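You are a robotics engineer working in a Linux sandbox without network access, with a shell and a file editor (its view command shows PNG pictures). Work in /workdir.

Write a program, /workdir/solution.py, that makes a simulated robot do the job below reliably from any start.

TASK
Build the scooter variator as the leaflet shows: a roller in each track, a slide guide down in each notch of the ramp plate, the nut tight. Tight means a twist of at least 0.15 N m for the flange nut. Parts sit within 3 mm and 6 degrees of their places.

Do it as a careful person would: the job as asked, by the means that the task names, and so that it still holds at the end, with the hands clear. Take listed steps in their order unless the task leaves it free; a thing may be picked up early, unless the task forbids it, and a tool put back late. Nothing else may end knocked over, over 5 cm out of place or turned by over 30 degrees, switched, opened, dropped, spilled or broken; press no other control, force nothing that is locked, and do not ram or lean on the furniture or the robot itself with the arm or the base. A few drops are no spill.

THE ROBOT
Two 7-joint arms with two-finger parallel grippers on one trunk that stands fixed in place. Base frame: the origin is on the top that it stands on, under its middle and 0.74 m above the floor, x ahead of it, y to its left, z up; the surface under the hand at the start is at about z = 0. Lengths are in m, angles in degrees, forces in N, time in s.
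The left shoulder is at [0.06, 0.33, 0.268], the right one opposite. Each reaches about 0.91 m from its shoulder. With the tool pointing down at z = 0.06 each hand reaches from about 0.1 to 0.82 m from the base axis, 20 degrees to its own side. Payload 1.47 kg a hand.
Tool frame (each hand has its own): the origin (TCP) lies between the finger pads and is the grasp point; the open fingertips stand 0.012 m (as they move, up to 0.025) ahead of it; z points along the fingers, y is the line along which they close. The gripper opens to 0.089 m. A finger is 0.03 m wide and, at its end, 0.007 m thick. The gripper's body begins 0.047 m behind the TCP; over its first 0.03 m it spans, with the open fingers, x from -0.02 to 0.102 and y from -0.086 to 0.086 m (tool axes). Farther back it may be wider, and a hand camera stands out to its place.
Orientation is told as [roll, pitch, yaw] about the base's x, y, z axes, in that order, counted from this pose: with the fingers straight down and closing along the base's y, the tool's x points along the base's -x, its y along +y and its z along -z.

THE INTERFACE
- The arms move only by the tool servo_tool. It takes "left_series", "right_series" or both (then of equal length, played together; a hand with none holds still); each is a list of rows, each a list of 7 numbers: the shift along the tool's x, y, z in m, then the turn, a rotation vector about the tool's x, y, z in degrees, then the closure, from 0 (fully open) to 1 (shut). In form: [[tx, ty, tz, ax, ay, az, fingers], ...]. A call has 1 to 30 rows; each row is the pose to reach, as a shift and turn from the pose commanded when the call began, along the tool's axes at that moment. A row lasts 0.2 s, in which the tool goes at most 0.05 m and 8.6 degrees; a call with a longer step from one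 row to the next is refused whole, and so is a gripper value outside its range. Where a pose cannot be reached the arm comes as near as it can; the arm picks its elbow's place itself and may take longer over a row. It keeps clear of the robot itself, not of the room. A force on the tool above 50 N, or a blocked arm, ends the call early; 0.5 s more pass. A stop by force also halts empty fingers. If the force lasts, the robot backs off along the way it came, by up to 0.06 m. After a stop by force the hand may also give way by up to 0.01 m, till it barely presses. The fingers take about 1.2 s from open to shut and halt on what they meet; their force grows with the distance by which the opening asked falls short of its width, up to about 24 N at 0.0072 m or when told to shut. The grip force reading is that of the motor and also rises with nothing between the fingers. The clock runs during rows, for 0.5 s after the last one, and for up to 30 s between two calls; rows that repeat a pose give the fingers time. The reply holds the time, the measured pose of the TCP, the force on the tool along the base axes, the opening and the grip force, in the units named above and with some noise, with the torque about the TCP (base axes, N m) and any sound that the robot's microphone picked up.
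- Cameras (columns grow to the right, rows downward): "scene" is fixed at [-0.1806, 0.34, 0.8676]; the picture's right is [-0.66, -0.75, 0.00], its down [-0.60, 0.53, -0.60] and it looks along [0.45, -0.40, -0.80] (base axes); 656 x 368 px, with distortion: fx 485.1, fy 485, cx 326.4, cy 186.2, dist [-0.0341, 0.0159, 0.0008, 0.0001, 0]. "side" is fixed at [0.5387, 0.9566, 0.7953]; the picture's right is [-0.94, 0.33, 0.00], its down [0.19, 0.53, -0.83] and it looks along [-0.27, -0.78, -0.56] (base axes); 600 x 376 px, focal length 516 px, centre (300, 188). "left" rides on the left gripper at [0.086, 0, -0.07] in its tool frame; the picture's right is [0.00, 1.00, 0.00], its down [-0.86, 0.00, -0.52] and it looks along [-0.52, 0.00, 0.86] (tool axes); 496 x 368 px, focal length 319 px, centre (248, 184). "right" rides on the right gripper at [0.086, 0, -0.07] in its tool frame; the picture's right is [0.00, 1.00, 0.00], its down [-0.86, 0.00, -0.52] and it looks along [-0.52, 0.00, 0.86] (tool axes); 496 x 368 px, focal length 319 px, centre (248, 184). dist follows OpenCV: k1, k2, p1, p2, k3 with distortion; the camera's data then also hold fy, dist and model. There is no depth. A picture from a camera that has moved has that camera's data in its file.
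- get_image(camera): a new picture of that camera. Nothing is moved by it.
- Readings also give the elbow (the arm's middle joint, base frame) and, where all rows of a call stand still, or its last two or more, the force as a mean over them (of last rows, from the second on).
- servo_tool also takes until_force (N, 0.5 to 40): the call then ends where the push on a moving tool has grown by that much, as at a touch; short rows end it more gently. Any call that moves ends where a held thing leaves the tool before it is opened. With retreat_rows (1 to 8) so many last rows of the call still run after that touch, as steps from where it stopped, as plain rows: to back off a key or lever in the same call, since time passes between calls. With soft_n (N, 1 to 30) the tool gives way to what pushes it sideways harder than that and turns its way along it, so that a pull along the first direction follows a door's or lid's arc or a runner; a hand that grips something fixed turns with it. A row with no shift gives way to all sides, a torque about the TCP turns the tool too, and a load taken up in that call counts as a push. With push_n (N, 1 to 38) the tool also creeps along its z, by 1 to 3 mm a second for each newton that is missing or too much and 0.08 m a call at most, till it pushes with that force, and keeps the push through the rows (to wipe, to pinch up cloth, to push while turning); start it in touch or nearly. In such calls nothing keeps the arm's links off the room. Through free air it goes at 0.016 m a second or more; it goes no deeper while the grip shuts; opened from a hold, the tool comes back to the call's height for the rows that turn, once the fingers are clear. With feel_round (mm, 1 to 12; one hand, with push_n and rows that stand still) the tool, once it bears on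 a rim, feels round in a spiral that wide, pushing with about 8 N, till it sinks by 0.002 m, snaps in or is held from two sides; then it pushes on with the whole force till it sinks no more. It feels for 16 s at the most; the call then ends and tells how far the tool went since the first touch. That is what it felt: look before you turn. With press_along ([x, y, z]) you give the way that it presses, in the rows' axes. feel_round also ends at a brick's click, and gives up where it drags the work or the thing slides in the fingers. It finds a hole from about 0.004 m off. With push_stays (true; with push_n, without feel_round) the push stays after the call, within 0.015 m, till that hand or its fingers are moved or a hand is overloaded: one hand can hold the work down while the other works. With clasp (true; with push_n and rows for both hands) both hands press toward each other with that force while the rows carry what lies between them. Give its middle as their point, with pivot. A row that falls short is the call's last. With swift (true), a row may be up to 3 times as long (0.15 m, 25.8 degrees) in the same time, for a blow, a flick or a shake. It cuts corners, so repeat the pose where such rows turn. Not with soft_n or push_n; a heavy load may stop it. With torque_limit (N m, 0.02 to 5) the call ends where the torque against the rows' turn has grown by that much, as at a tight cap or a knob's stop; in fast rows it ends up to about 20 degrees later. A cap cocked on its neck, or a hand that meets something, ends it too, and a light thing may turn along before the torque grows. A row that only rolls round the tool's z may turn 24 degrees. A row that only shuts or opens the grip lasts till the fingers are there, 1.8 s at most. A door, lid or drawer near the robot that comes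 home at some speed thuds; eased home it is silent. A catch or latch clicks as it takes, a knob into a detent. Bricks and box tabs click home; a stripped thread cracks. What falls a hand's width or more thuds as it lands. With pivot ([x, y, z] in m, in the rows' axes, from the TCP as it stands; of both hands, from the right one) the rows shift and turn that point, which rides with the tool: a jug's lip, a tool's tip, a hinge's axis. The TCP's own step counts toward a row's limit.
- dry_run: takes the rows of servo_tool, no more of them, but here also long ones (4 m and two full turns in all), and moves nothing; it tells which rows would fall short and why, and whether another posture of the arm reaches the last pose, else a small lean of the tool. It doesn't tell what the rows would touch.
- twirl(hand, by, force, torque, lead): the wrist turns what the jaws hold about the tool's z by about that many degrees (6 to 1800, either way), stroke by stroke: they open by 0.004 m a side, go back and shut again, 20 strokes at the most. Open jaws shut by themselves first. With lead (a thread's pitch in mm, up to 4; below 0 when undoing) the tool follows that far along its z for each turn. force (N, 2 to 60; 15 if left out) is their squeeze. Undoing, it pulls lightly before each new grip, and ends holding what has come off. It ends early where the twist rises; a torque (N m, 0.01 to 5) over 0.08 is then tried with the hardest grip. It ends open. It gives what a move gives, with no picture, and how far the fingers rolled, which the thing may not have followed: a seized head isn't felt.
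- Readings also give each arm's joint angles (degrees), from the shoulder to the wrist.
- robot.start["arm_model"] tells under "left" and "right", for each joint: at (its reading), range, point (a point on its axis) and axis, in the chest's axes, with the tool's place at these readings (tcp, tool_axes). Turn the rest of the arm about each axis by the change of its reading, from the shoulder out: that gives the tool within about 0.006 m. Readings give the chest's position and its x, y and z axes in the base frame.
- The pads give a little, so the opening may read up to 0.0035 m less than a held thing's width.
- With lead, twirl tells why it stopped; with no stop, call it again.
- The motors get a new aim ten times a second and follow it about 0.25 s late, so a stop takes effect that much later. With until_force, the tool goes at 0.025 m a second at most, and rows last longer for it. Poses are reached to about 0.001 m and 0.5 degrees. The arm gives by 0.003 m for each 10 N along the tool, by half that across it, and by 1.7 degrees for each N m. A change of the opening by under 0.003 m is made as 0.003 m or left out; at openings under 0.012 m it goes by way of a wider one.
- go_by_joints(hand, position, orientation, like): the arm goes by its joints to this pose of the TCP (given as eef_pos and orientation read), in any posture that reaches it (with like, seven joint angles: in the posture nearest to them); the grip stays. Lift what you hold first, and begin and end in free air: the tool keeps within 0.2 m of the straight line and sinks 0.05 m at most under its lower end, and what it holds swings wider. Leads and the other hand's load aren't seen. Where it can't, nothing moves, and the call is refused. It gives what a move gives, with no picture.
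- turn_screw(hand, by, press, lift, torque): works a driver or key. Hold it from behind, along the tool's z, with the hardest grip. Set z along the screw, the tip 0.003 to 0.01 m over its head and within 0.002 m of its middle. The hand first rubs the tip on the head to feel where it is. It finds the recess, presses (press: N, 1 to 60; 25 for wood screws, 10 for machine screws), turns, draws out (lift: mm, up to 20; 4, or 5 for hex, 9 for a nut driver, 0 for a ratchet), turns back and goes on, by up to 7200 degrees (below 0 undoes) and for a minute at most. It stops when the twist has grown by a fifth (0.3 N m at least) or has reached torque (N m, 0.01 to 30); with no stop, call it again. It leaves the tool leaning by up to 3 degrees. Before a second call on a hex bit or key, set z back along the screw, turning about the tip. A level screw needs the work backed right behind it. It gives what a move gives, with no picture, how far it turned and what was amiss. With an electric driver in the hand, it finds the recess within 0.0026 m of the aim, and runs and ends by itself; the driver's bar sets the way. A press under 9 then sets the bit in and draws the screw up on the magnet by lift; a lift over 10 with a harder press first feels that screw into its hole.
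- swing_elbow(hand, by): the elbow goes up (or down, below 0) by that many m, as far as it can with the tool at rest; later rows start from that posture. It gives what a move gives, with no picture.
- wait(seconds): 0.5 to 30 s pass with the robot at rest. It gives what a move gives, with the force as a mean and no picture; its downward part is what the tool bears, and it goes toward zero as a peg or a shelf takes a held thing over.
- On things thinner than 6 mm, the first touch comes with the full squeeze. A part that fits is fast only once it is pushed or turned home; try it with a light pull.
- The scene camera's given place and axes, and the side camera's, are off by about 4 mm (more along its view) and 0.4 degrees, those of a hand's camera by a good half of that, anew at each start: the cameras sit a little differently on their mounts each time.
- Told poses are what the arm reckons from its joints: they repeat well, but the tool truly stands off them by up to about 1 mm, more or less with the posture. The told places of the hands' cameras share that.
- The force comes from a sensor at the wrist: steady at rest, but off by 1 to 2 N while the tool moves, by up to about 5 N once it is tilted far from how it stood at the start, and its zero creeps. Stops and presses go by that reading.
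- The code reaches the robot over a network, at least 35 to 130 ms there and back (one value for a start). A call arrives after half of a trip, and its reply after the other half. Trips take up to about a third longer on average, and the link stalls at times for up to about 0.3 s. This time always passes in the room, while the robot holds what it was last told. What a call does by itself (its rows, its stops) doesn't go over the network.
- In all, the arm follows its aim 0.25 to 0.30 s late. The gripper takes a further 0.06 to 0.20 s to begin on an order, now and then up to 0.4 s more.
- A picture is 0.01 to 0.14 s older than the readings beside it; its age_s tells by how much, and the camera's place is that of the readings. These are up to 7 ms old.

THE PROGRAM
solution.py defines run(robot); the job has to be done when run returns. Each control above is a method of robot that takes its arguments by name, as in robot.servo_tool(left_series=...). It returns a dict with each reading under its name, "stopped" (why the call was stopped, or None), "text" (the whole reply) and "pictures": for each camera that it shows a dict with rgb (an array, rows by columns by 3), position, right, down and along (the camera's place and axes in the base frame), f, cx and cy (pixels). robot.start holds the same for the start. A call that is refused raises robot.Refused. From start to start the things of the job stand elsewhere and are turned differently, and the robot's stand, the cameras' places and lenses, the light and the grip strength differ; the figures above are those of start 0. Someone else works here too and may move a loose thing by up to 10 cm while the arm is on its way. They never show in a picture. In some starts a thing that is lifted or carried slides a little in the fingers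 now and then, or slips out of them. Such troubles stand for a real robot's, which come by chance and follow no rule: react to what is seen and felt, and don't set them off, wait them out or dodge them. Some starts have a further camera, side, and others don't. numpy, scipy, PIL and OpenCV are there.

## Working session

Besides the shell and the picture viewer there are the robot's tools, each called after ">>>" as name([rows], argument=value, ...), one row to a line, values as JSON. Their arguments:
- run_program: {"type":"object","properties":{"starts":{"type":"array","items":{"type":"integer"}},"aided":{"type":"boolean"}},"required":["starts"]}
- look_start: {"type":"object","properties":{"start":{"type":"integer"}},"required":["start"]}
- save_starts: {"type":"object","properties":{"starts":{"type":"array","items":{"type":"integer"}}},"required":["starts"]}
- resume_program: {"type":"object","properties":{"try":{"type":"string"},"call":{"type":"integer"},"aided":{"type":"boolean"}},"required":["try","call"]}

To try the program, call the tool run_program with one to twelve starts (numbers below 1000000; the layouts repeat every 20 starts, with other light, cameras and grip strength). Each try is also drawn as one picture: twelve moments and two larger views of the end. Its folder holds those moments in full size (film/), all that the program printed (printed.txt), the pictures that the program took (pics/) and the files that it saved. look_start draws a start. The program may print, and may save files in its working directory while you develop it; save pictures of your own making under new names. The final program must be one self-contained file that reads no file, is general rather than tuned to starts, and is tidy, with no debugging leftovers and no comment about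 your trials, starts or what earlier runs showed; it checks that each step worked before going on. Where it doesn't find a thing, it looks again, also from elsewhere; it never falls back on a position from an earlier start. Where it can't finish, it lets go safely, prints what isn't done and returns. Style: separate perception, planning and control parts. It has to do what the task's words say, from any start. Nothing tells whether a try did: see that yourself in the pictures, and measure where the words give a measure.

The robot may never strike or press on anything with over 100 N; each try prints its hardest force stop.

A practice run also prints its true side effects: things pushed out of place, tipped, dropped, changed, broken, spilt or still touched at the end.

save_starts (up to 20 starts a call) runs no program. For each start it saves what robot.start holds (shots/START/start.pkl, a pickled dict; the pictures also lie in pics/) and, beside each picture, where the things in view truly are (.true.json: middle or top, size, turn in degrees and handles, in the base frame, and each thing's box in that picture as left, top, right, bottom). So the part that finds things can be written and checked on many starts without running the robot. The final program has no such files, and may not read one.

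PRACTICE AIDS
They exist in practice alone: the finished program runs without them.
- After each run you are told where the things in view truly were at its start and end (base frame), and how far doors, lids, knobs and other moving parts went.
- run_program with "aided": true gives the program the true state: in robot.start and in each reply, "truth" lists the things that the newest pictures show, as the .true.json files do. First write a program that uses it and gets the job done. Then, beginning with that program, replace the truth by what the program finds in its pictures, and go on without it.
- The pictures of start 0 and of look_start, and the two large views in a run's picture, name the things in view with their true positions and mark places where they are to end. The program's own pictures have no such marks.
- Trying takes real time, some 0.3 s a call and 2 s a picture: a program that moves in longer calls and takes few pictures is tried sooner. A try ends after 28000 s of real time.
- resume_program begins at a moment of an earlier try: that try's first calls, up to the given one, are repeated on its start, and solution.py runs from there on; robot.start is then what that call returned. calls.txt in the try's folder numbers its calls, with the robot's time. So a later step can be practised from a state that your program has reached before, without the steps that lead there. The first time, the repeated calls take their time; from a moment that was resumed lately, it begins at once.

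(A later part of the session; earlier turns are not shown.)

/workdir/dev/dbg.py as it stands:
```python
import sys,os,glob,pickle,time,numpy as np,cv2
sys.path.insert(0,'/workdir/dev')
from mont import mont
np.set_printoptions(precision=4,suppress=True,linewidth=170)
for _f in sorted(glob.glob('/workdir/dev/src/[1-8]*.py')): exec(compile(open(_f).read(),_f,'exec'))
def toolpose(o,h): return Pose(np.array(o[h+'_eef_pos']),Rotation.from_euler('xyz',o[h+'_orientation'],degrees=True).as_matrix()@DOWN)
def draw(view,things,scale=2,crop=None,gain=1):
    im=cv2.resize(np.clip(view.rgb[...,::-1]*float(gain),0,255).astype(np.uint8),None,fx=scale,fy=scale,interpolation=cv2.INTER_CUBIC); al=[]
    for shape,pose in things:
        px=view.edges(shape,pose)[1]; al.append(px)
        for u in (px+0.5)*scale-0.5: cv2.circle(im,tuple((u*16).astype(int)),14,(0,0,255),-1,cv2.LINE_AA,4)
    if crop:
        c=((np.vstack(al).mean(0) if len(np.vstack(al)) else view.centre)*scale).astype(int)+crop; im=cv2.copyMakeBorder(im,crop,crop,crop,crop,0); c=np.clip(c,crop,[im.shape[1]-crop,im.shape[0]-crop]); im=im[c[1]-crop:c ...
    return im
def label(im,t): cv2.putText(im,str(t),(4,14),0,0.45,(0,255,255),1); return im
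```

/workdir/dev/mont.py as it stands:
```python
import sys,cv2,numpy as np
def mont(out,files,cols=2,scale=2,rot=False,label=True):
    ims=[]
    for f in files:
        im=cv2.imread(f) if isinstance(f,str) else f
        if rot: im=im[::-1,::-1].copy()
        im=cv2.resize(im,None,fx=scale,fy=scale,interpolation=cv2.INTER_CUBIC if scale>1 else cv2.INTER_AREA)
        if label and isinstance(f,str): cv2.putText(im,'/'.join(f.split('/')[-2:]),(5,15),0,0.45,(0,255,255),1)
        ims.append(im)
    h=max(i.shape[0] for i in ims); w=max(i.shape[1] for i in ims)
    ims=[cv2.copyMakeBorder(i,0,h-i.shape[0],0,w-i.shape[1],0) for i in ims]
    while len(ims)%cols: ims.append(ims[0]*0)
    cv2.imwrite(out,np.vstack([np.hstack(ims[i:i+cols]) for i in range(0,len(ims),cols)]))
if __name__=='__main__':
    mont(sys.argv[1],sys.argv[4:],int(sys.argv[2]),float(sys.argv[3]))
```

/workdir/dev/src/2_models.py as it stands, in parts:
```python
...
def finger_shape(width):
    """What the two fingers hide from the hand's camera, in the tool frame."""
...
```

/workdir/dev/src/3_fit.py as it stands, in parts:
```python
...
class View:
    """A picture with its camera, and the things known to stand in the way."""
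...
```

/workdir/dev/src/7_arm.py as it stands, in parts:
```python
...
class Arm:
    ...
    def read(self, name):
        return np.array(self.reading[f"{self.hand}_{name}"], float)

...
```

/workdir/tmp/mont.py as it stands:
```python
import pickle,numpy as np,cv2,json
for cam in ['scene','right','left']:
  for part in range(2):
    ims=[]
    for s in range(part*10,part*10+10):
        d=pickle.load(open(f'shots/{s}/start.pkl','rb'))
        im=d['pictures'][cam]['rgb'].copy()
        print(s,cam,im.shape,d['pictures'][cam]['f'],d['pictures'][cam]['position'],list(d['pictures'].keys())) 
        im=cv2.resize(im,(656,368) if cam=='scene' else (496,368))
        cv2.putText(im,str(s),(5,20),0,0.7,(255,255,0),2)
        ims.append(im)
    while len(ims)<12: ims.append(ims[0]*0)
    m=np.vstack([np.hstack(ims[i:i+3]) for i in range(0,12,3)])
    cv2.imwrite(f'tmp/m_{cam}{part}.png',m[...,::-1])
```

```bash
cd /workdir; ls -la --time-style=full-iso runs/012_start1 runs/012_start4 | grep -E "v001|log.txt|solution"; cut -c1-170 runs/012_start1/log.txt; cat >> dev/dbg.py <<'E'
def load(f,mount=None):
    d=pickle.load(open(f,'rb')); P=dict(d['P']); P['rgb']=cv2.imdecode(P['rgb'],1); h=d['cam']; b=[]
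    if h in('left','right'): b=[(finger_shape(d['reading'][h+'_gripper_width']),toolpose(d['reading'],h))]
    v=View(P,mount.get(h) if isinstance(mount,dict) else mount,b); v.tool=b[0][1] if b else None; v.tag=d['tag']; v.truth=d['truth']; v.hand=h; v.name=f; v.reading=d['reading']; return v
def loadall(d,tag='',mount=None): return [v for v in (load(f,mount) for f in sorted(glob.glob(d+'/v*.pkl'))) if v.tag.startswith(tag)]
def sheet(V,out='tmp/a.png',cols=4,scale=1): mont(out,[label(np.ascontiguousarray(v.rgb[:368,:496,::-1]),v.name[5:]+' '+v.tag) for v in V],cols,scale)
E
python3 -c "
exec(open('dev/dbg.py').read())
sheet(loadall('runs/012_start4'),cols=5,scale=0.8)"
```

```text
-rw-r--r--  1 agent agent    7506 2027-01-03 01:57:53.195275518 +0000 log.txt
-rw-r--r--  1 agent agent   32195 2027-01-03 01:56:18.506428550 +0000 solution.py
-rw-r--r--  1 agent agent  254899 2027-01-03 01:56:26.591926659 +0000 v001.pkl
-rw-r--r--  1 agent agent   10043 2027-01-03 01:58:10.203212441 +0000 log.txt
-rw-r--r--  1 agent agent   32195 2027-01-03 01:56:18.377978809 +0000 solution.py
-rw-r--r--  1 agent agent  230478 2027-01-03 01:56:26.405904311 +0000 v001.pkl
1 t=5.2 go_by l [0.3303, 0.3608, 0.3205] [0.1, -0.1, -89.9] F[-0.2, 0.0, 0.0] w=0.0888 J[-8, -41, 1, 137, 0, 84, 83]   
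2 t=10.3 go_by r [0.3296, -0.36, 0.3202] [-0.2, -0.1, 90.2] F[-0.1, 0.6, 0.2] w=0.0888 J[-8, -41, 1, 137, 1, 84, 82]   
3 picture 1 left survey
4 picture 2 right survey
5 picture 3 scene survey
6 t=15.6 go_by l [0.2798, 0.1294, 0.3199] [0.2, 0.0, -0.1] F[0.0, 0.0, 0.2] w=0.0888 J[44, -36, -1, 133, -1, 82, -137]   
7 picture 4 left survey
8 t=17.4 go_by l [0.3297, 0.3202, 0.3201] [-0.2, 0.1, 90.2] F[0.3, -0.5, 0.3] w=0.0888 J[4, -42, -1, 137, -1, 84, -87]   
9 picture 5 left survey
10 t=22.5 go_by r [0.28, -0.1296, 0.3202] [0.0, -0.2, 0.0] F[0.1, -0.2, 0.0] w=0.0888 J[44, -36, -1, 134, -1, 82, -137]   
11 picture 6 right survey
12 t=24.4 go_by r [0.3302, -0.3203, 0.3198] [-0.1, 0.0, -90.0] F[0.1, 0.6, 0.1] w=0.0888 J[4, -41, -1, 137, -1, 84, -87]   
13 picture 7 right survey
14 picture 8 scene survey
15 t=29.6 go_by r [0.3534, -0.0597, 0.135] [-0.1, 0.2, 87.4] F[0.0, 0.4, 0.0] w=0.0888 J[36, -6, 6, 140, 1, 46, 135]   
16 picture 9 right calib
17 t=32.2 go_by r [0.3539, -0.0605, 0.1355] [0.0, 0.1, 177.4] F[0.2, 0.2, 0.0] w=0.0888 J[39, -6, 3, 140, 0, 46, 45]   
18 picture 10 right calib
19 t=34.8 go_by r [0.3538, -0.0606, 0.1351] [0.1, 0.1, -92.4] F[0.1, 0.3, 0.2] w=0.0888 J[43, -6, 0, 140, 0, 46, -45]   
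20 picture 11 right calib
21 t=37.4 go_by r [0.3537, -0.0608, 0.1348] [0.2, 0.1, -2.2] F[0.1, 0.2, -0.2] w=0.0888 J[46, -6, -4, 140, 0, 46, -135]   
22 picture 12 right calib
23 t=39.2 servo r [0.3546, -0.0603, 0.1347] [0.2, 0.1, -2.3] F[0.1, 0.3, -0.3] w=0.032 J[46, -6, -4, 140, 0, 46, -135]   
24 t=40.7 go_by r [0.4474, -0.2074, 0.1399] [-0.1, -0.1, 0.0] F[0.2, 0.2, -0.2] w=0.032 J[19, -5, -1, 138, 0, 47, -162]   
25 t=41.8 servo r [0.4467, -0.2073, 0.0866] [-0.2, -0.1, 0.0] F[0.3, 0.0, 0.3] w=0.0315 J[19, 2, -1, 141, 0, 37, -162]   
26 picture 13 right hover steel sleeve
27 t=43.1 servo r [0.4468, -0.2072, 0.1398] [-0.1, -0.1, 0.0] F[0.1, 0.5, 0.0] w=0.032 J[19, -5, -1, 138, 0, 47, -162]   
28 t=44.4 go_by r [0.4864, -0.2026, 0.1673] [-2.8, -16.6, -10.9] F[-0.3, 0.2, 0.1] w=0.0315 J[17, -8, 3, 140, -18, 36, -135]   
29 t=45.8 go_by r [0.5078, -0.1692, 0.2016] [6.9, -30.6, -22.1] F[-0.1, -0.3, 0.1] w=0.032 J[18, -10, 4, 142, -37, 25, -106]   
30 t=47.1 go_by r [0.5012, -0.1164, 0.2301] [24.6, -35.4, -33.6] F[-0.3, 0.0, -0.2] w=0.032 J[17, -13, 8, 145, -55, 15, -79]   
31 t=48.4 go_by r [0.4623, -0.0616, 0.2426] [40.2, -29.8, -39.6] F[0.1, 0.1, -0.1] w=0.032 J[17, -16, 10, 147, -75, 3, -50]   
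32 t=49.7 go_by r [0.3961, -0.0227, 0.2338] [45.9, -18.4, -38.1] F[0.1, -0.1, 0.2] w=0.032 J[18, -19, 12, 150, -87, -7, -28]   
33 t=51.0 go_by r [0.318, -0.0167, 0.2074] [43.4, -4.9, -34.8] F[-0.1, 0.1, -0.1] w=0.0315 J[15, -22, 17, 152, -108, -19, 2]   
34 t=52.3 go_by r [0.2425, -0.0505, 0.1734] [32.7, 6.1, -36.4] F[0.4, 0.0, 0.0] w=0.032 J[15, -25, 19, 154, -127, -29, 30]   
35 t=53.6 go_by r [0.1858, -0.1211, 0.1457] [15.8, 9.6, -46.0] F[0.2, 0.1, -0.1] w=0.032 J[14, -28, 22, 156, -145, -40, 57]   
36 t=54.9 go_by r [0.1563, -0.2131, 0.1404] [0.2, 0.3, -60.0] F[0.3, 0.3, -0.2] w=0.032 J[13, -31, 25, 158, -163, -51, 84]   
37 t=56.3 servo r [0.1556, -0.2133, 0.0588] [0.1, 0.3, -60.0] F[-0.1, 0.1, 0.1] w=0.032 J[9, -16, 33, 163, -163, -31, 86]   
38 picture 14 right hover ramp plate
39 t=57.7 servo r [0.1557, -0.2132, 0.1398] [0.1, 0.3, -60.0] F[0.1, -0.2, -0.4] w=0.032 J[12, -31, 25, 158, -163, -51, 84]   
40 t=58.9 go_by r [0.1644, -0.1144, 0.1434] [8.3, 16.1, -75.2] F[0.0, -0.1, -0.1] w=0.032 J[15, -30, 26, 158, -143, -41, 88]   
41 t=60.0 go_by r [0.1803, -0.0311, 0.1688] [7.8, 32.0, -93.8] F[-0.1, -0.3, 0.6] w=0.032 J[26, -28, 20, 156, -128, -29, 100]   
42 t=61.2 go_by r [0.2067, 0.0275, 0.2016] [-4.3, 43.5, -121.4] F[-0.2, 0.0, 0.4] w=0.032 J[32, -26, 17, 156, -107, -18, 104]   
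43 t=62.3 go_by r [0.2364, 0.06, 0.2279] [-23.1, 44.5, -154.9] F[-0.1, -0.4, 0.1] w=0.032 J[39, -25, 14, 155, -91, -7, 114]   
44 t=63.4 go_by r [0.2632, 0.0691, 0.2372] [-36.3, 34.8, 175.4] F[-0.1, -0.5, 0.4] w=0.032 J[43, -24, 13, 154, -70, 2, 120]   
45 t=64.6 go_by r [0.2766, 0.0599, 0.2257] [-38.1, 21.0, 153.4] F[0.1, -0.4, 0.1] w=0.032 J[48, -23, 13, 154, -52, 13, 128]   
46 t=65.7 go_by r [0.2674, 0.0411, 0.1979] [-30.9, 8.6, 135.2] F[0.2, -0.2, 0.5] w=0.032 J[56, -21, 9, 152, -35, 25, 136]   
47 t=66.8 go_by r [0.2303, 0.0168, 0.1653] [-17.2, 0.2, 117.2] F[0.0, 0.2, 0.0] w=0.0315 J[60, -20, 8, 152, -15, 36, 142]   
48 t=68.0 go_by r [0.165, -0.0063, 0.1397] [0.0, 0.0, 100.3] F[0.1, 0.2, 0.0] w=0.032 J[68, -18, 4, 151, 2, 47, 150]   
49 t=69.3 servo r [0.1652, -0.0056, 0.0618] [0.1, 0.0, 100.3] F[0.0, 0.1, 0.3] w=0.0315 J[66, -5, 6, 155, 1, 30, 151]   
50 picture 15 right hover slide guide
51 t=70.8 servo r [0.165, -0.0061, 0.1399] [0.1, 0.0, 99.8] F[0.1, -0.1, -0.3] w=0.032 J[68, -18, 4, 151, 2, 47, 151]   
52 t=76.9 go_by r [0.2441, -0.0642, 0.1397] [0.0, 0.2, -0.1] F[0.0, 0.2, -0.1] w=0.032 J[57, -21, -1, 154, 0, 48, -124]   
53 t=78.3 servo r [0.2441, -0.0639, 0.0622] [0.0, 0.2, -0.1] F[0.4, 0.1, -0.1] w=0.0315 J[57, -9, -1, 158, 0, 30, -125]   
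54 picture 16 right hover slide guide
55 t=79.7 servo r [0.2434, -0.0642, 0.1398] [0.1, 0.2, -0.1] F[0.1, 0.2, -0.3] w=0.032 J[56, -22, -1, 154, 0, 48, -124]   
56 t=82.8 go_by r [0.3297, -0.3804, 0.2501] [-0.1, 0.0, 179.9] F[-0.1, 0.4, -0.2] w=0.032 J[-10, -41, -1, 148, 0, 73, -10]   
57 t=85.4 go_by l [0.3542, -0.0592, 0.135] [0.0, -0.3, -7.8] F[-0.3, 0.0, 0.2] w=0.0888 J[51, 10, 2, 121, -1, 49, -134]   
58 picture 17 left calib
59 t=88.7 go_by l [0.3538, -0.0604, 0.1349] [0.0, -0.1, 82.1] F[-0.4, 0.1, 0.1] w=0.0888 J[56, 10, -3, 121, 0, 49, -45]   
60 picture 18 left calib
61 t=91.3 go_by l [0.3539, -0.0602, 0.1354] [0.1, -0.1, 172.1] F[-0.1, 0.3, 0.0] w=0.0888 J[56, 10, -4, 121, 1, 49, 44]   
62 picture 19 left calib
63 t=93.9 go_by l [0.3541, -0.0603, 0.1349] [0.0, -0.2, -98.0] F[0.0, 0.0, 0.1] w=0.0888 J[56, 10, -4, 121, 1, 49, 134]   
64 picture 20 left calib
65 t=95.6 servo l [0.3541, -0.0601, 0.1347] [0.0, -0.2, -98.0] F[-0.1, 0.0, 0.0] w=0.032 J[56, 10, -4, 121, 1, 49, 134]   
66 t=97.9 go_by l [0.369, 0.2217, 0.1398] [0.1, -0.1, -135.2] F[-0.3, -0.1, 0.1] w=0.032 J[18, -21, 1, 153, 1, 47, 64]   
67 t=99.2 servo l [0.3692, 0.2211, 0.0718] [0.1, -0.1, -135.2] F[-0.2, 0.0, 0.1] w=0.032 J[18, -10, 1, 157, 1, 32, 64]   
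68 picture 21 left hover roller weight
69 t=100.7 servo l [0.3685, 0.221, 0.1401] [0.1, -0.1, -135.2] F[-0.1, -0.1, 0.1] w=0.032 J[18, -21, 2, 153, 1, 48, 64]   
70 t=105.7 go_by l [0.3512, 0.1812, 0.1395] [-0.1, -0.1, 0.3] F[-0.2, -0.1, 0.0] w=0.032 J[28, -21, -1, 153, 0, 47, -152]   
71 t=107.1 servo l [0.3512, 0.1812, 0.0722] [-0.1, -0.1, -0.2] F[-0.1, 0.0, 0.1] w=0.032 J[28, -10, -1, 157, 0, 32, -153]   
72 picture 22 left hover roller weight
73 t=108.5 servo l [0.3507, 0.1811, 0.1402] [-0.1, -0.1, -0.2] F[-0.2, 0.0, 0.2] w=0.032 J[28, -21, -1, 153, -1, 47, -153]   
74 t=113.8 go_by l [0.2102, 0.0802, 0.1395] [-0.1, 0.1, -159.9] F[-0.2, 0.0, 0.1] w=0.032 J[60, -29, -2, 159, -1, 50, 80]   
75 t=115.2 servo l [0.2095, 0.0802, 0.062] [-0.1, 0.1, -159.9] F[-0.3, -0.1, -0.1] w=0.032 J[60, -15, -1, 164, 0, 31, 80]   
76 picture 23 left hover slide guide
77 t=116.6 servo l [0.2097, 0.0802, 0.1399] [-0.1, 0.1, -160.0] F[-0.3, -0.2, -0.1] w=0.032 J[61, -29, -2, 159, -1, 50, 80]   
78 t=119.2 go_by l [0.3297, 0.3805, 0.2497] [0.0, 0.2, -179.9] F[-0.3, -0.3, 0.1] w=0.032 J[-10, -41, 0, 148, 0, 73, -10]   
```

View /workdir/tmp/a.png

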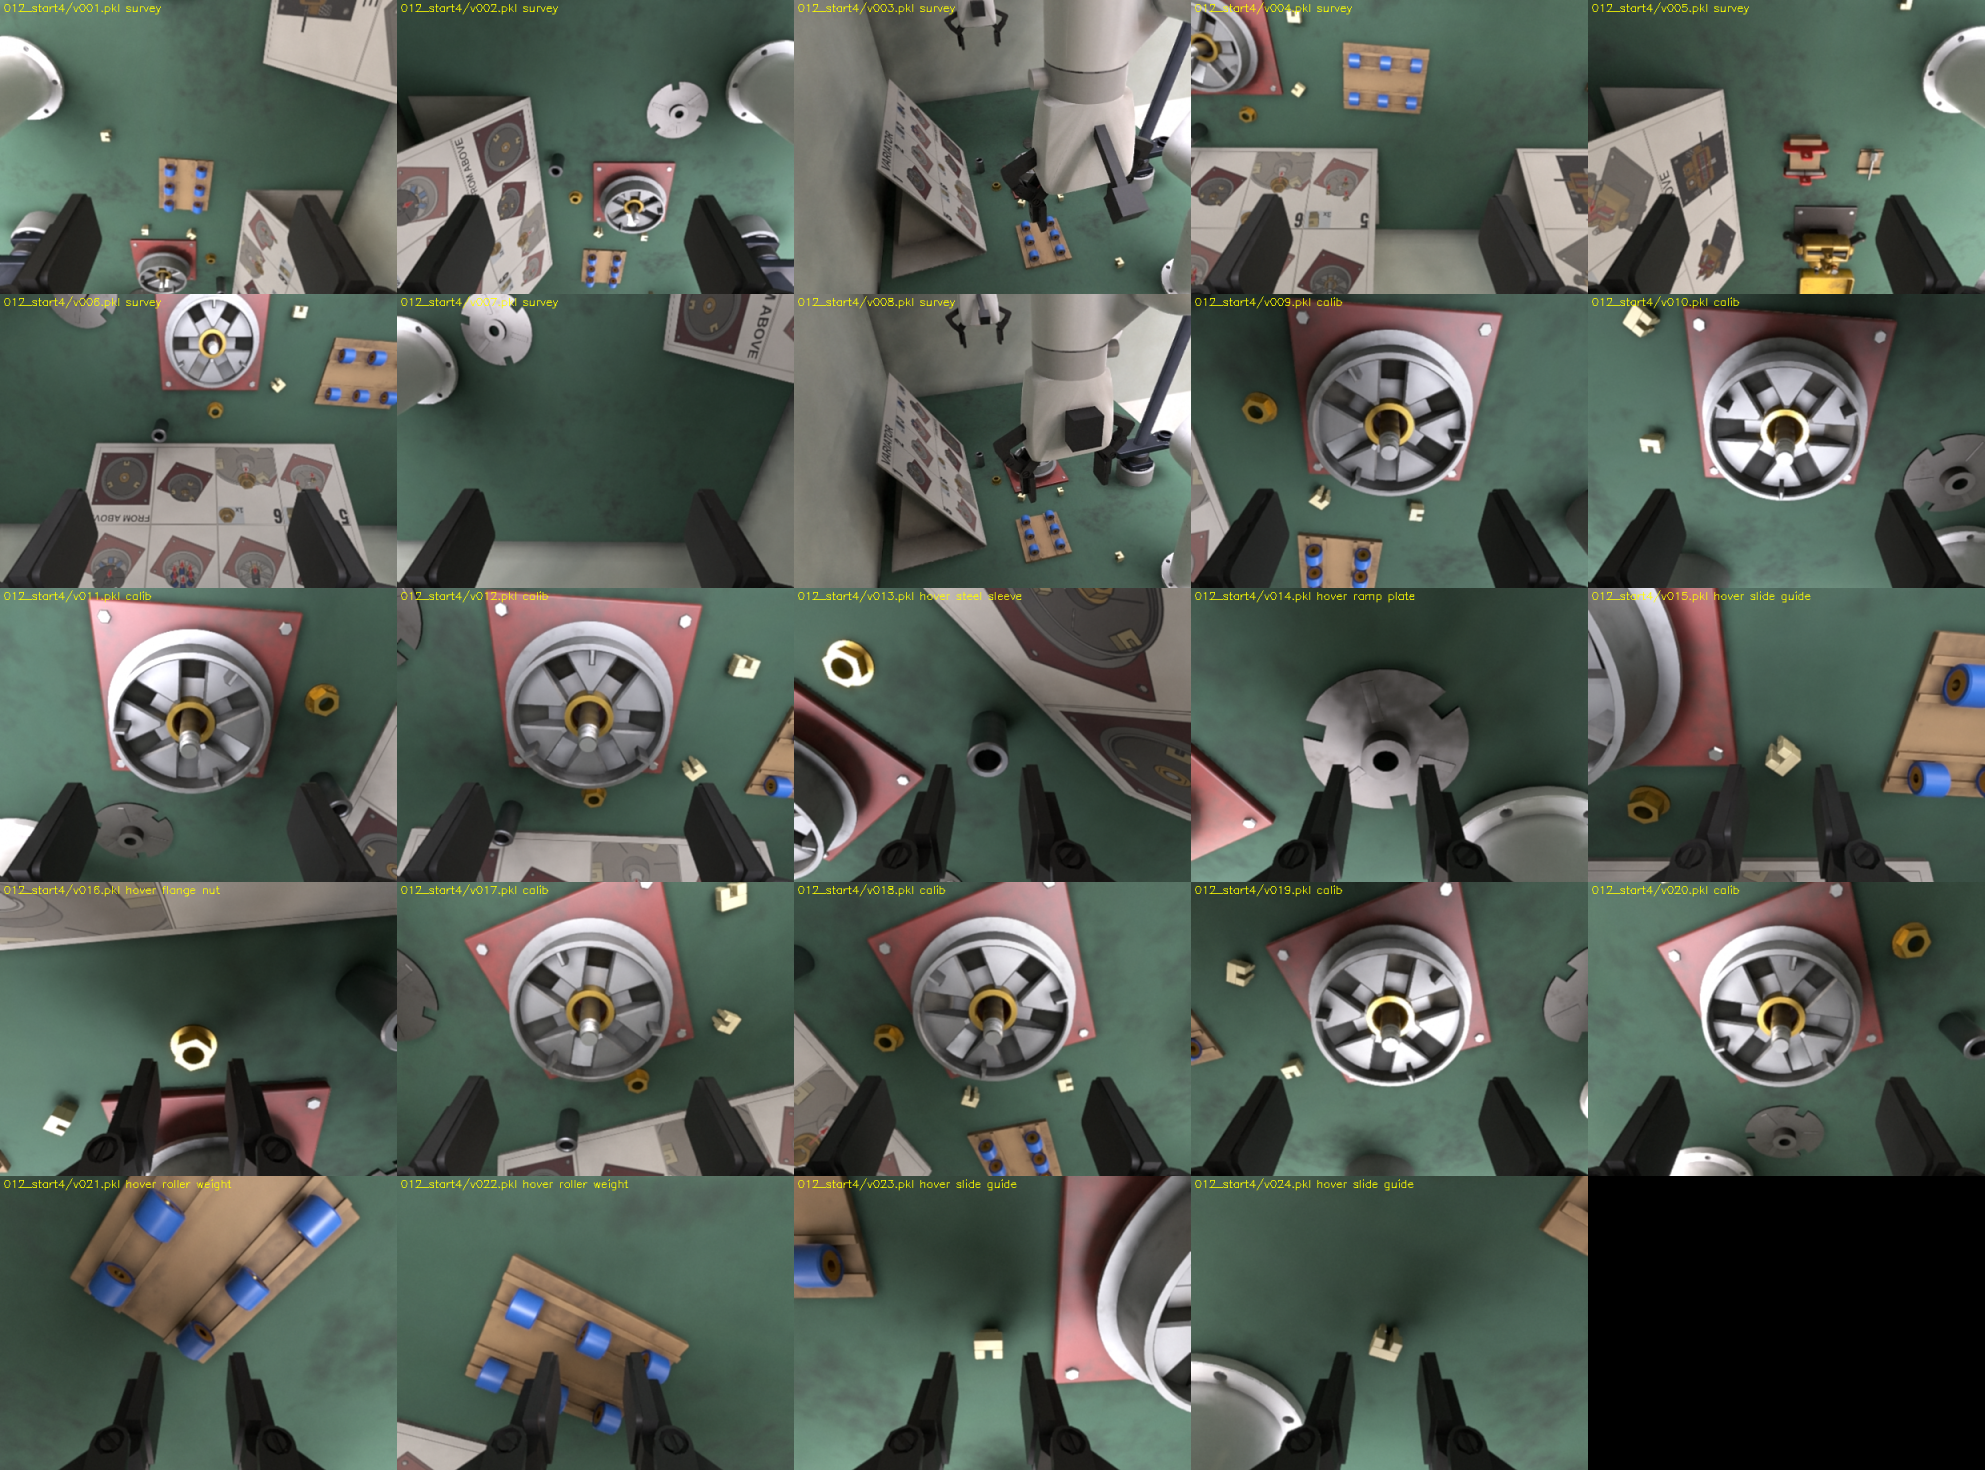

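```bash
cd /workdir && ls -la . dev dev/src runs && cat dev/src/1_base.py dev/src/2_models.py dev/src/3_fit.py
```

```text
.:
total 64
drwxr-xr-x  8 agent agent  4096 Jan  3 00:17 .
drwxr-xr-x 22 root  root   4096 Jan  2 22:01 ..
drwxr-xr-x  3 agent agent  4096 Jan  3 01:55 dev
drwxr-xr-x  2 agent agent  4096 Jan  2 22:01 pics
drwxr-xr-x 14 agent agent  4096 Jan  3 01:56 runs
drwxr-xr-x 22 agent agent  4096 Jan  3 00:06 shots
-rw-r--r--  1 agent agent 32195 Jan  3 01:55 solution.py
drwxr-xr-x  3 agent agent  4096 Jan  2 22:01 start0
drwxr-xr-x  2 agent agent  4096 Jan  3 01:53 tmp

dev:
total 88
drwxr-xr-x 3 agent agent 4096 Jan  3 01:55 .
drwxr-xr-x 8 agent agent 4096 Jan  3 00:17 ..
-rw-r--r-- 1 agent agent 2205 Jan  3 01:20 a1.py
-rw-r--r-- 1 agent agent 2404 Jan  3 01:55 c1.py
-rw-r--r-- 1 agent agent 1847 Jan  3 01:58 dbg.py
-rw-r--r-- 1 agent agent 1136 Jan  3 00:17 e1.py
-rw-r--r-- 1 agent agent 1107 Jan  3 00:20 e2.py
-rw-r--r-- 1 agent agent 1880 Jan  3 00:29 e3.py
-rw-r--r-- 1 agent agent 2317 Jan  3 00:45 e4.py
-rw-r--r-- 1 agent agent 1991 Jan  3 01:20 e5.py
-rw-r--r-- 1 agent agent 1471 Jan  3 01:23 e6.py
-rw-r--r-- 1 agent agent  509 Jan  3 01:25 e7.py
-rw-r--r-- 1 agent agent 1280 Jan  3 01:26 e8.py
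-rw-r--r-- 1 agent agent 1093 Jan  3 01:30 e9.py
-rw-r--r-- 1 agent agent 2590 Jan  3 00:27 fitgeo.py
-rw-r--r-- 1 agent agent  986 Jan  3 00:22 geo.py
-rw-r--r-- 1 agent agent 2150 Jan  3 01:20 k0.py
-rw-r--r-- 1 agent agent 2149 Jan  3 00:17 lib0.py
-rw-r--r-- 1 agent agent 1632 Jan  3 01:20 model0.py
-rw-r--r-- 1 agent agent  830 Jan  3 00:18 mont.py
-rw-r--r-- 1 agent agent 1452 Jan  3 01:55 shim.py
drwxr-xr-x 2 agent agent 4096 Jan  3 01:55 src

dev/src:
total 48
drwxr-xr-x 2 agent agent 4096 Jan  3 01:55 .
drwxr-xr-x 3 agent agent 4096 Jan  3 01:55 ..
-rw-r--r-- 1 agent agent 5378 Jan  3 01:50 1_base.py
-rw-r--r-- 1 agent agent 2351 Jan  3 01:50 2_models.py
-rw-r--r-- 1 agent agent 7019 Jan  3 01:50 3_fit.py
-rw-r--r-- 1 agent agent 8901 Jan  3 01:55 6_plan.py
-rw-r--r-- 1 agent agent 4690 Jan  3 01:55 7_arm.py

runs:
total 56
drwxr-xr-x 14 agent agent 4096 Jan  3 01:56 .
drwxr-xr-x  8 agent agent 4096 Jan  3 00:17 ..
drwxr-xr-x  4 agent agent 4096 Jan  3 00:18 002_start0
drwxr-xr-x  4 agent agent 4096 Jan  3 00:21 003_start0
drwxr-xr-x  4 agent agent 4096 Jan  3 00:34 004_start0
drwxr-xr-x  4 agent agent 4096 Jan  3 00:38 005_start0
drwxr-xr-x  4 agent agent 4096 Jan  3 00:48 006_start0
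drwxr-xr-x  4 agent agent 4096 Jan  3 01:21 007_start0
drwxr-xr-x  3 agent agent 4096 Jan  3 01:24 008_start0
drwxr-xr-x  3 agent agent 4096 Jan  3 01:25 009_start0
drwxr-xr-x  4 agent agent 4096 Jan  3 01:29 010_start0
drwxr-xr-x  4 agent agent 4096 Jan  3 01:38 011_start0
drwxr-xr-x  4 agent agent 4096 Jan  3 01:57 012_start1
drwxr-xr-x  4 agent agent 4096 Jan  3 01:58 012_start4
"""Builds the scooter variator: sleeve, six rollers, ramp plate, three slide guides, flange nut.

Lengths are in m, angles in degrees, forces in N.  The file has four parts:
geometry, perception, planning and control.
"""
import itertools
from dataclasses import dataclass

import cv2
import numpy as np
from scipy.spatial.transform import Rotation

# ======================================================================================
# Geometry
# ======================================================================================

DOWN = np.diag([-1.0, 1.0, -1.0])  # tool axes with the fingers straight down, at yaw 0
UP = np.array([0.0, 0.0, 1.0])


def wrap(angle, period=360.0):
    return (angle + period / 2) % period - period / 2


def turn(angle, axis="z"):
    return Rotation.from_euler(axis, angle, degrees=True).as_matrix()


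def heading(angle):
    return np.array([np.cos(np.radians(angle)), np.sin(np.radians(angle)), 0.0])


def azimuth(vector):
    return float(np.degrees(np.arctan2(vector[1], vector[0])))


def flat_distance(a, b):
    return float(np.hypot(a[0] - b[0], a[1] - b[1]))


@dataclass
class Pose:
    """Origin p and axes R (as columns) of a frame."""
    p: np.ndarray
    R: np.ndarray

    @staticmethod
    def level(x, y, z, yaw=0.0):
        return Pose(np.array([x, y, z], float), turn(yaw))

    @staticmethod
    def tool(x, y, z, yaw):
        return Pose(np.array([x, y, z], float), turn(yaw) @ DOWN)

    def __matmul__(self, other):
        return Pose(self.p + self.R @ other.p, self.R @ other.R)

    def inverse(self):
        return Pose(-self.R.T @ self.p, self.R.T)

    def outward(self, points):
        return points @ self.R.T + self.p

    def inward(self, points):
        return (points - self.p) @ self.R

    def moved(self, twist):
        """Shifted by twist[:3] and turned about its origin by the rotation vector twist[3:]."""
        return Pose(self.p + twist[:3], Rotation.from_rotvec(twist[3:]).as_matrix() @ self.R)

    def at_height(self, z):
        return Pose(np.array([self.p[0], self.p[1], z]), self.R)

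    @property
    def yaw(self):
        return azimuth(self.R[:, 1]) - 90.0


def ring(radius, corners=32, phase=0.0):
    angles = np.radians(phase + np.arange(corners) * 360.0 / corners)
    return radius * np.c_[np.cos(angles), np.sin(angles)]


def rectangle(x0, x1, y0, y1):
    return np.array([[x0, y0], [x1, y0], [x1, y1], [x0, y1]])


def repeated(outline, angles):
    return [np.asarray(outline) @ turn(angle)[:2, :2].T for angle in angles]


class Shape:
    """A solid made of upright prisms, each given as (bottom, top, outline, holes...)."""

    def __init__(self, spacing, *prisms):
        self.prisms, points, tangents, flanks = [], [], [], []
        for bottom, top, *outlines in prisms:
            starts = np.vstack(outlines)
            sides = np.vstack([np.roll(o, -1, 0) - o for o in outlines])
            before = np.vstack([o - np.roll(o, 1, 0) for o in outlines])
            self.prisms.append((bottom, top, starts, sides))
            for start, side, last in zip(starts, sides, before):
                edges = [(np.r_[start, z], np.r_[side, 0.0], np.zeros(4)) for z in (bottom, top)]
                rounded = side @ last > 0.9 * np.linalg.norm(side) * np.linalg.norm(last)
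                edges.append((np.r_[start, bottom], UP * (top - bottom), np.r_[last, side] * rounded))
                for origin, edge, flank in edges:
                    length = np.linalg.norm(edge)
                    count = max(1, round(length / spacing))
                    points += [origin + edge * (i + 0.5) / count for i in range(count)]
                    tangents += [edge / length] * count
                    flanks += [flank] * count
        self.points, self.tangents, self.flanks = map(np.array, (points, tangents, flanks))
        self.radius = np.linalg.norm(self.points, axis=1).max() + spacing

    def edges(self, eye):
        """Edge points with their directions; on round faces only the outline seen from eye."""
        sight, f = self.points - eye, self.flanks
        keep = ((f[:, 0] * sight[:, 1] - f[:, 1] * sight[:, 0])
                * (f[:, 2] * sight[:, 1] - f[:, 3] * sight[:, 0])) <= 0
        return self.points[keep], self.tangents[keep]

    def cast(self, eye, rays):
        """Distance along each unit ray from eye to the solid, inf for a miss."""
        hits = np.full(len(rays), np.inf)
        near = np.flatnonzero(eye @ eye - (rays @ eye) ** 2 < self.radius ** 2)
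        dx, dy, dz = rays[near].T[..., None].astype(np.float32) + np.float32(1e-9)
        for bottom, top, starts, sides in self.prisms:
            (ax, ay), (sx, sy) = (starts - eye[:2]).T.astype(np.float32), sides.T.astype(np.float32)
            across = dx * sy - dy * sx + np.float32(1e-15)
            along, where = (ax * sy - ay * sx) / across, (ax * dy - ay * dx) / across
            crossed = (where >= 0) & (where < 1)
            ends = (bottom - eye[2]) / dz, (top - eye[2]) / dz
            enter, leave = np.maximum(np.minimum(*ends), 0), np.maximum(*ends)
            crossed &= along > enter
            first = np.where(crossed, along, np.inf).min(1)
            first = np.where(crossed.sum(1) % 2 == 1, enter[:, 0], first)
            hits[near] = np.minimum(hits[near], np.where(first < leave[:, 0], first, np.inf))
        return hits


# ---- The things of the job.  Loose parts have their origin at their middle. ------------

RIBS = (60.0, 180.0, 300.0)
TRACKS = tuple(30.0 + 60.0 * i for i in range(6))


def slotted(back, half_width):
    """Outline of a slide guide, with its slot toward +x."""
    half = [(back, half_width), (0.0065, half_width), (0.0065, 0.0023), (0.0, 0.0023)]
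    return np.array(half + [(x, -y) for x, y in reversed(half)])


def notched_disc():
    arc = [0.0485 * heading(a)[:2] for a in np.linspace(7.1, 112.9, 20)]
    return np.vstack(repeated([(0.0366, -0.006), (0.0366, 0.006)] + arc, (0, 120, 240)))


def track_walls():
    arc = [0.0506 * heading(a)[:2] for a in np.linspace(10.0, 50.0, 6)]
    return repeated([(0.0153, 0.0088)] + arc, TRACKS)


SLEEVE = Shape(0.0015, (-0.021, 0.0205, ring(0.012), ring(0.0074)))
ROLLER = Shape(0.001, (-0.0075, 0.0075, ring(0.010)))
PLATE = Shape(0.002, (-0.007, -0.004, notched_disc()), (-0.004, 0.007, ring(0.014), ring(0.0073, 24)))
GUIDE = Shape(0.001, (-0.0085, 0.0, slotted(-0.0043, 0.0057)), (0.0, 0.0085, slotted(-0.0065, 0.008)))
NUT = Shape(0.001, (-0.006, -0.004, ring(0.0134), ring(0.006, 24)),
            (-0.004, 0.006, ring(0.01097, 6, 30.0), ring(0.006, 24)))
PULLEY = Shape(0.003,
               (0.0, 0.008, rectangle(-0.074, 0.074, -0.074, 0.074)),
               (0.026, 0.030, ring(0.0624, 64)),
               (0.030, 0.056, ring(0.0538, 64), ring(0.0506, 64)),
               (0.030, 0.044, *track_walls()),
               (0.030, 0.042, ring(0.0175), ring(0.0133)),
               (0.044, 0.059, *repeated(rectangle(0.043, 0.051, -0.0013, 0.0013), RIBS)),
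               (0.030, 0.077, ring(0.0055, 16)))


def finger_reach(width):
    """How far the fingertips stand ahead of the TCP at this opening."""
    return np.sqrt(0.055 ** 2 - (width / 2 - 0.009) ** 2) - 0.030


def finger_shape(width):
    """What the two fingers hide from the hand's camera, in the tool frame."""
    tip, y = finger_reach(width), width / 2

    def pair(half_length, thickness):
        return repeated(rectangle(-half_length, half_length, y - 0.0002, y + thickness), (0, 180))

    return Shape(0.01, (tip - 0.07, tip, *pair(0.0165, 0.0078)), (tip - 0.07, tip - 0.007, *pair(0.009, 0.015)),
                 (tip - 0.07, tip - 0.032, *pair(0.018, 0.030)), (tip - 0.07, tip - 0.044, *pair(0.018, 0.060)))


# ======================================================================================
# Perception
# ======================================================================================

class View:
    """A picture with its camera, and the things known to stand in the way."""

    def __init__(self, picture, mount=None, blocks=()):
        self.rgb = np.ascontiguousarray(picture["rgb"])
        self.focal, self.centre = picture["f"], np.array([picture["cx"], picture["cy"]]) - 0.5
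        if picture.get("dist") is not None:
            lens = np.array([[self.focal, 0, self.centre[0]], [0, picture["fy"], self.centre[1]], [0, 0, 1]])
            plain = lens.copy()
            plain[1, 1] = self.focal
            self.rgb = cv2.undistort(self.rgb, lens, np.array(picture["dist"], float), None, plain)
        axes = np.array([picture["right"], picture["down"], picture["along"]], float).T
        self.told = Pose(np.array(picture["position"], float), Rotation.from_matrix(axes).as_matrix())
        self.camera = self.told @ mount if mount else self.told
        self.blocks = list(blocks)
        self.size = np.array(self.rgb.shape[1::-1])
        self._tensor = None

    def project(self, points):
        local = self.camera.inward(points)
        return self.focal * local[..., :2] / np.maximum(local[..., 2:], 1e-3) + self.centre

    def rays(self, pixels):
        local = np.concatenate([(pixels - self.centre) / self.focal, np.ones_like(pixels[..., :1])], -1)
        return local / np.linalg.norm(local, axis=-1, keepdims=True) @ self.camera.R.T

    def on_level(self, pixels, z):
        rays = self.rays(np.asarray(pixels, float))
        return self.camera.p + rays * (z - self.camera.p[2]) / np.minimum(rays[..., 2:], -1e-3)

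    def shows(self, pixels, border=3):
        return ((pixels > border) & (pixels < self.size - 1 - border)).all(-1)

    def depth(self, rays, things):
        depth = np.full(len(rays), np.inf)
        for shape, pose in things:
            depth = np.minimum(depth, shape.cast(pose.inward(self.camera.p), rays @ pose.R))
        return depth

    def sees(self, points, things=()):
        sight = points - self.camera.p
        distance = np.linalg.norm(sight, axis=1)
        free = self.depth(sight / distance[:, None], self.blocks + list(things)) > distance - 0.0004
        return free & self.shows(self.project(points))

    def contrast(self, pixels, normals):
        """Relative change of colour per pixel across edges with these normals; pixels is (n, m, 2)."""
        if self._tensor is None:
            image = cv2.resize(self.rgb.astype(np.float32), None, fx=2, fy=2, interpolation=cv2.INTER_CUBIC)
            image = cv2.GaussianBlur(image, None, 1.0)
            level = cv2.GaussianBlur(image.mean(2), None, 6.0)[..., None] + 25.0
            gx, gy = (cv2.Sobel(image, cv2.CV_32F, *order) / (4 * level) for order in ((1, 0), (0, 1)))
            self._tensor = np.dstack([(gx * gx).mean(2), (gx * gy).mean(2), (gy * gy).mean(2)])
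        xx, xy, yy = cv2.remap(self._tensor, (2 * pixels + 0.5).astype(np.float32), None, cv2.INTER_LINEAR).T
        nx, ny = normals.T
        across = np.maximum(xx * nx * nx + 2 * xy * nx * ny + yy * ny * ny, 0)
        return (across ** 1.5 / (xx + yy + 1e-9)).T

    def edges(self, shape, pose):
        """The shape's edge points that are in sight, their pixels and their normals in the picture."""
        points, tangents = shape.edges(pose.inward(self.camera.p))
        points, tangents = pose.outward(points), tangents @ pose.R.T
        seen = self.sees(points, [(shape, pose)])
        points, pixels = points[seen], self.project(points[seen])
        along = self.project(points + 1e-4 * tangents[seen]) - pixels
        along /= np.linalg.norm(along, axis=1, keepdims=True) + 1e-12
        return points, pixels, along[:, ::-1] * [1, -1]


def clarity(contrast):
    """How surely there is an edge, from 0 to 1."""
    return contrast ** 2 / (contrast ** 2 + 0.04 ** 2)


def freedoms(shifts=(), turns=()):
    """Twists for refine: each vector is one way to move, as long as the doubt about it."""
    return np.array([np.r_[v, 0, 0, 0] for v in shifts] + [np.r_[0, 0, 0, np.radians(v)] for v in turns])


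ON_TABLE = freedoms(0.01 * np.eye(3)[:2], [20 * UP])
MOUNT_DOUBT = np.r_[[0.003] * 3, [np.radians(0.3)] * 3]


def edge_offsets(view, pixels, normals, span):
    """Distance to the clearest edge near each pixel along its normal, and how clear that edge is."""
    steps = np.arange(-span - 0.5, span + 0.51, 0.5)
    profile = view.contrast(pixels[:, None] + steps[:, None] * normals[:, None], normals)
    left, middle, right = profile[:, :-2], profile[:, 1:-1], profile[:, 2:]
    merit = ((middle >= left) & (middle > right)) * np.sqrt(middle) * np.exp(-0.5 * (steps[1:-1] / span) ** 2)
    best = np.arange(len(pixels)), merit.argmax(1)
    bend = np.minimum(left[best] - 2 * middle[best] + right[best], -1e-9)
    offsets = steps[1:-1][best[1]] + np.clip(0.25 * (left[best] - right[best]) / bend, -0.25, 0.25)
    return offsets, clarity(middle[best]) * (merit[best] > 0)


def refine(views, shape, pose, twists, spans=(3, 2, 1.5, 1), mount=None):
    """Moves pose along the twists till the shape's edges lie on those in the views.

    With mount, the camera's seat on the hand is fitted too.  Returns pose, score and mount.
    """
    total, score = np.zeros(len(twists) + (6 if mount else 0)), 0.0
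    for span in spans:
        rows, offsets, weights = [], [], []
        for view in views:
            points, pixels, normals = view.edges(shape, pose)
            if len(points) < 12:
                continue
            local, slope = view.camera.inward(points), (pixels - view.centre) / view.focal
            gain = view.focal / local[:, 2:] * np.c_[normals, -(normals * slope).sum(1)]
            world = gain @ view.camera.R.T
            row = np.c_[world, np.cross(points - pose.p, world)] @ twists.T
            rows.append(np.c_[row, -np.c_[gain, np.cross(local, gain)] * MOUNT_DOUBT] if mount else row)
            offset, weight = edge_offsets(view, pixels, normals, span)
            offsets.append(offset)
            weights.append(weight)
        if not rows:
            return pose, 0.0, mount
        rows, offsets, weights = np.vstack(rows), np.concatenate(offsets), np.concatenate(weights)
        step = np.zeros_like(total)
        for tolerance in np.geomspace(span, 0.4, 6):
            weighted = rows.T * (weights / (1 + ((offsets - rows @ step) / tolerance) ** 2))
            step = np.linalg.solve(weighted @ rows + np.eye(len(step)), weighted @ offsets - total)
        total += step
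        score = float(np.mean(weights * np.exp(-0.5 * ((offsets - rows @ step) / 0.7) ** 2)))
        pose = pose.moved(step[:len(twists)] @ twists)
        if mount:
            mount = mount @ Pose.level(0, 0, 0).moved(step[-6:] * MOUNT_DOUBT)
            for view in views:
                view.camera = view.told @ mount
    return pose, score, mount
```

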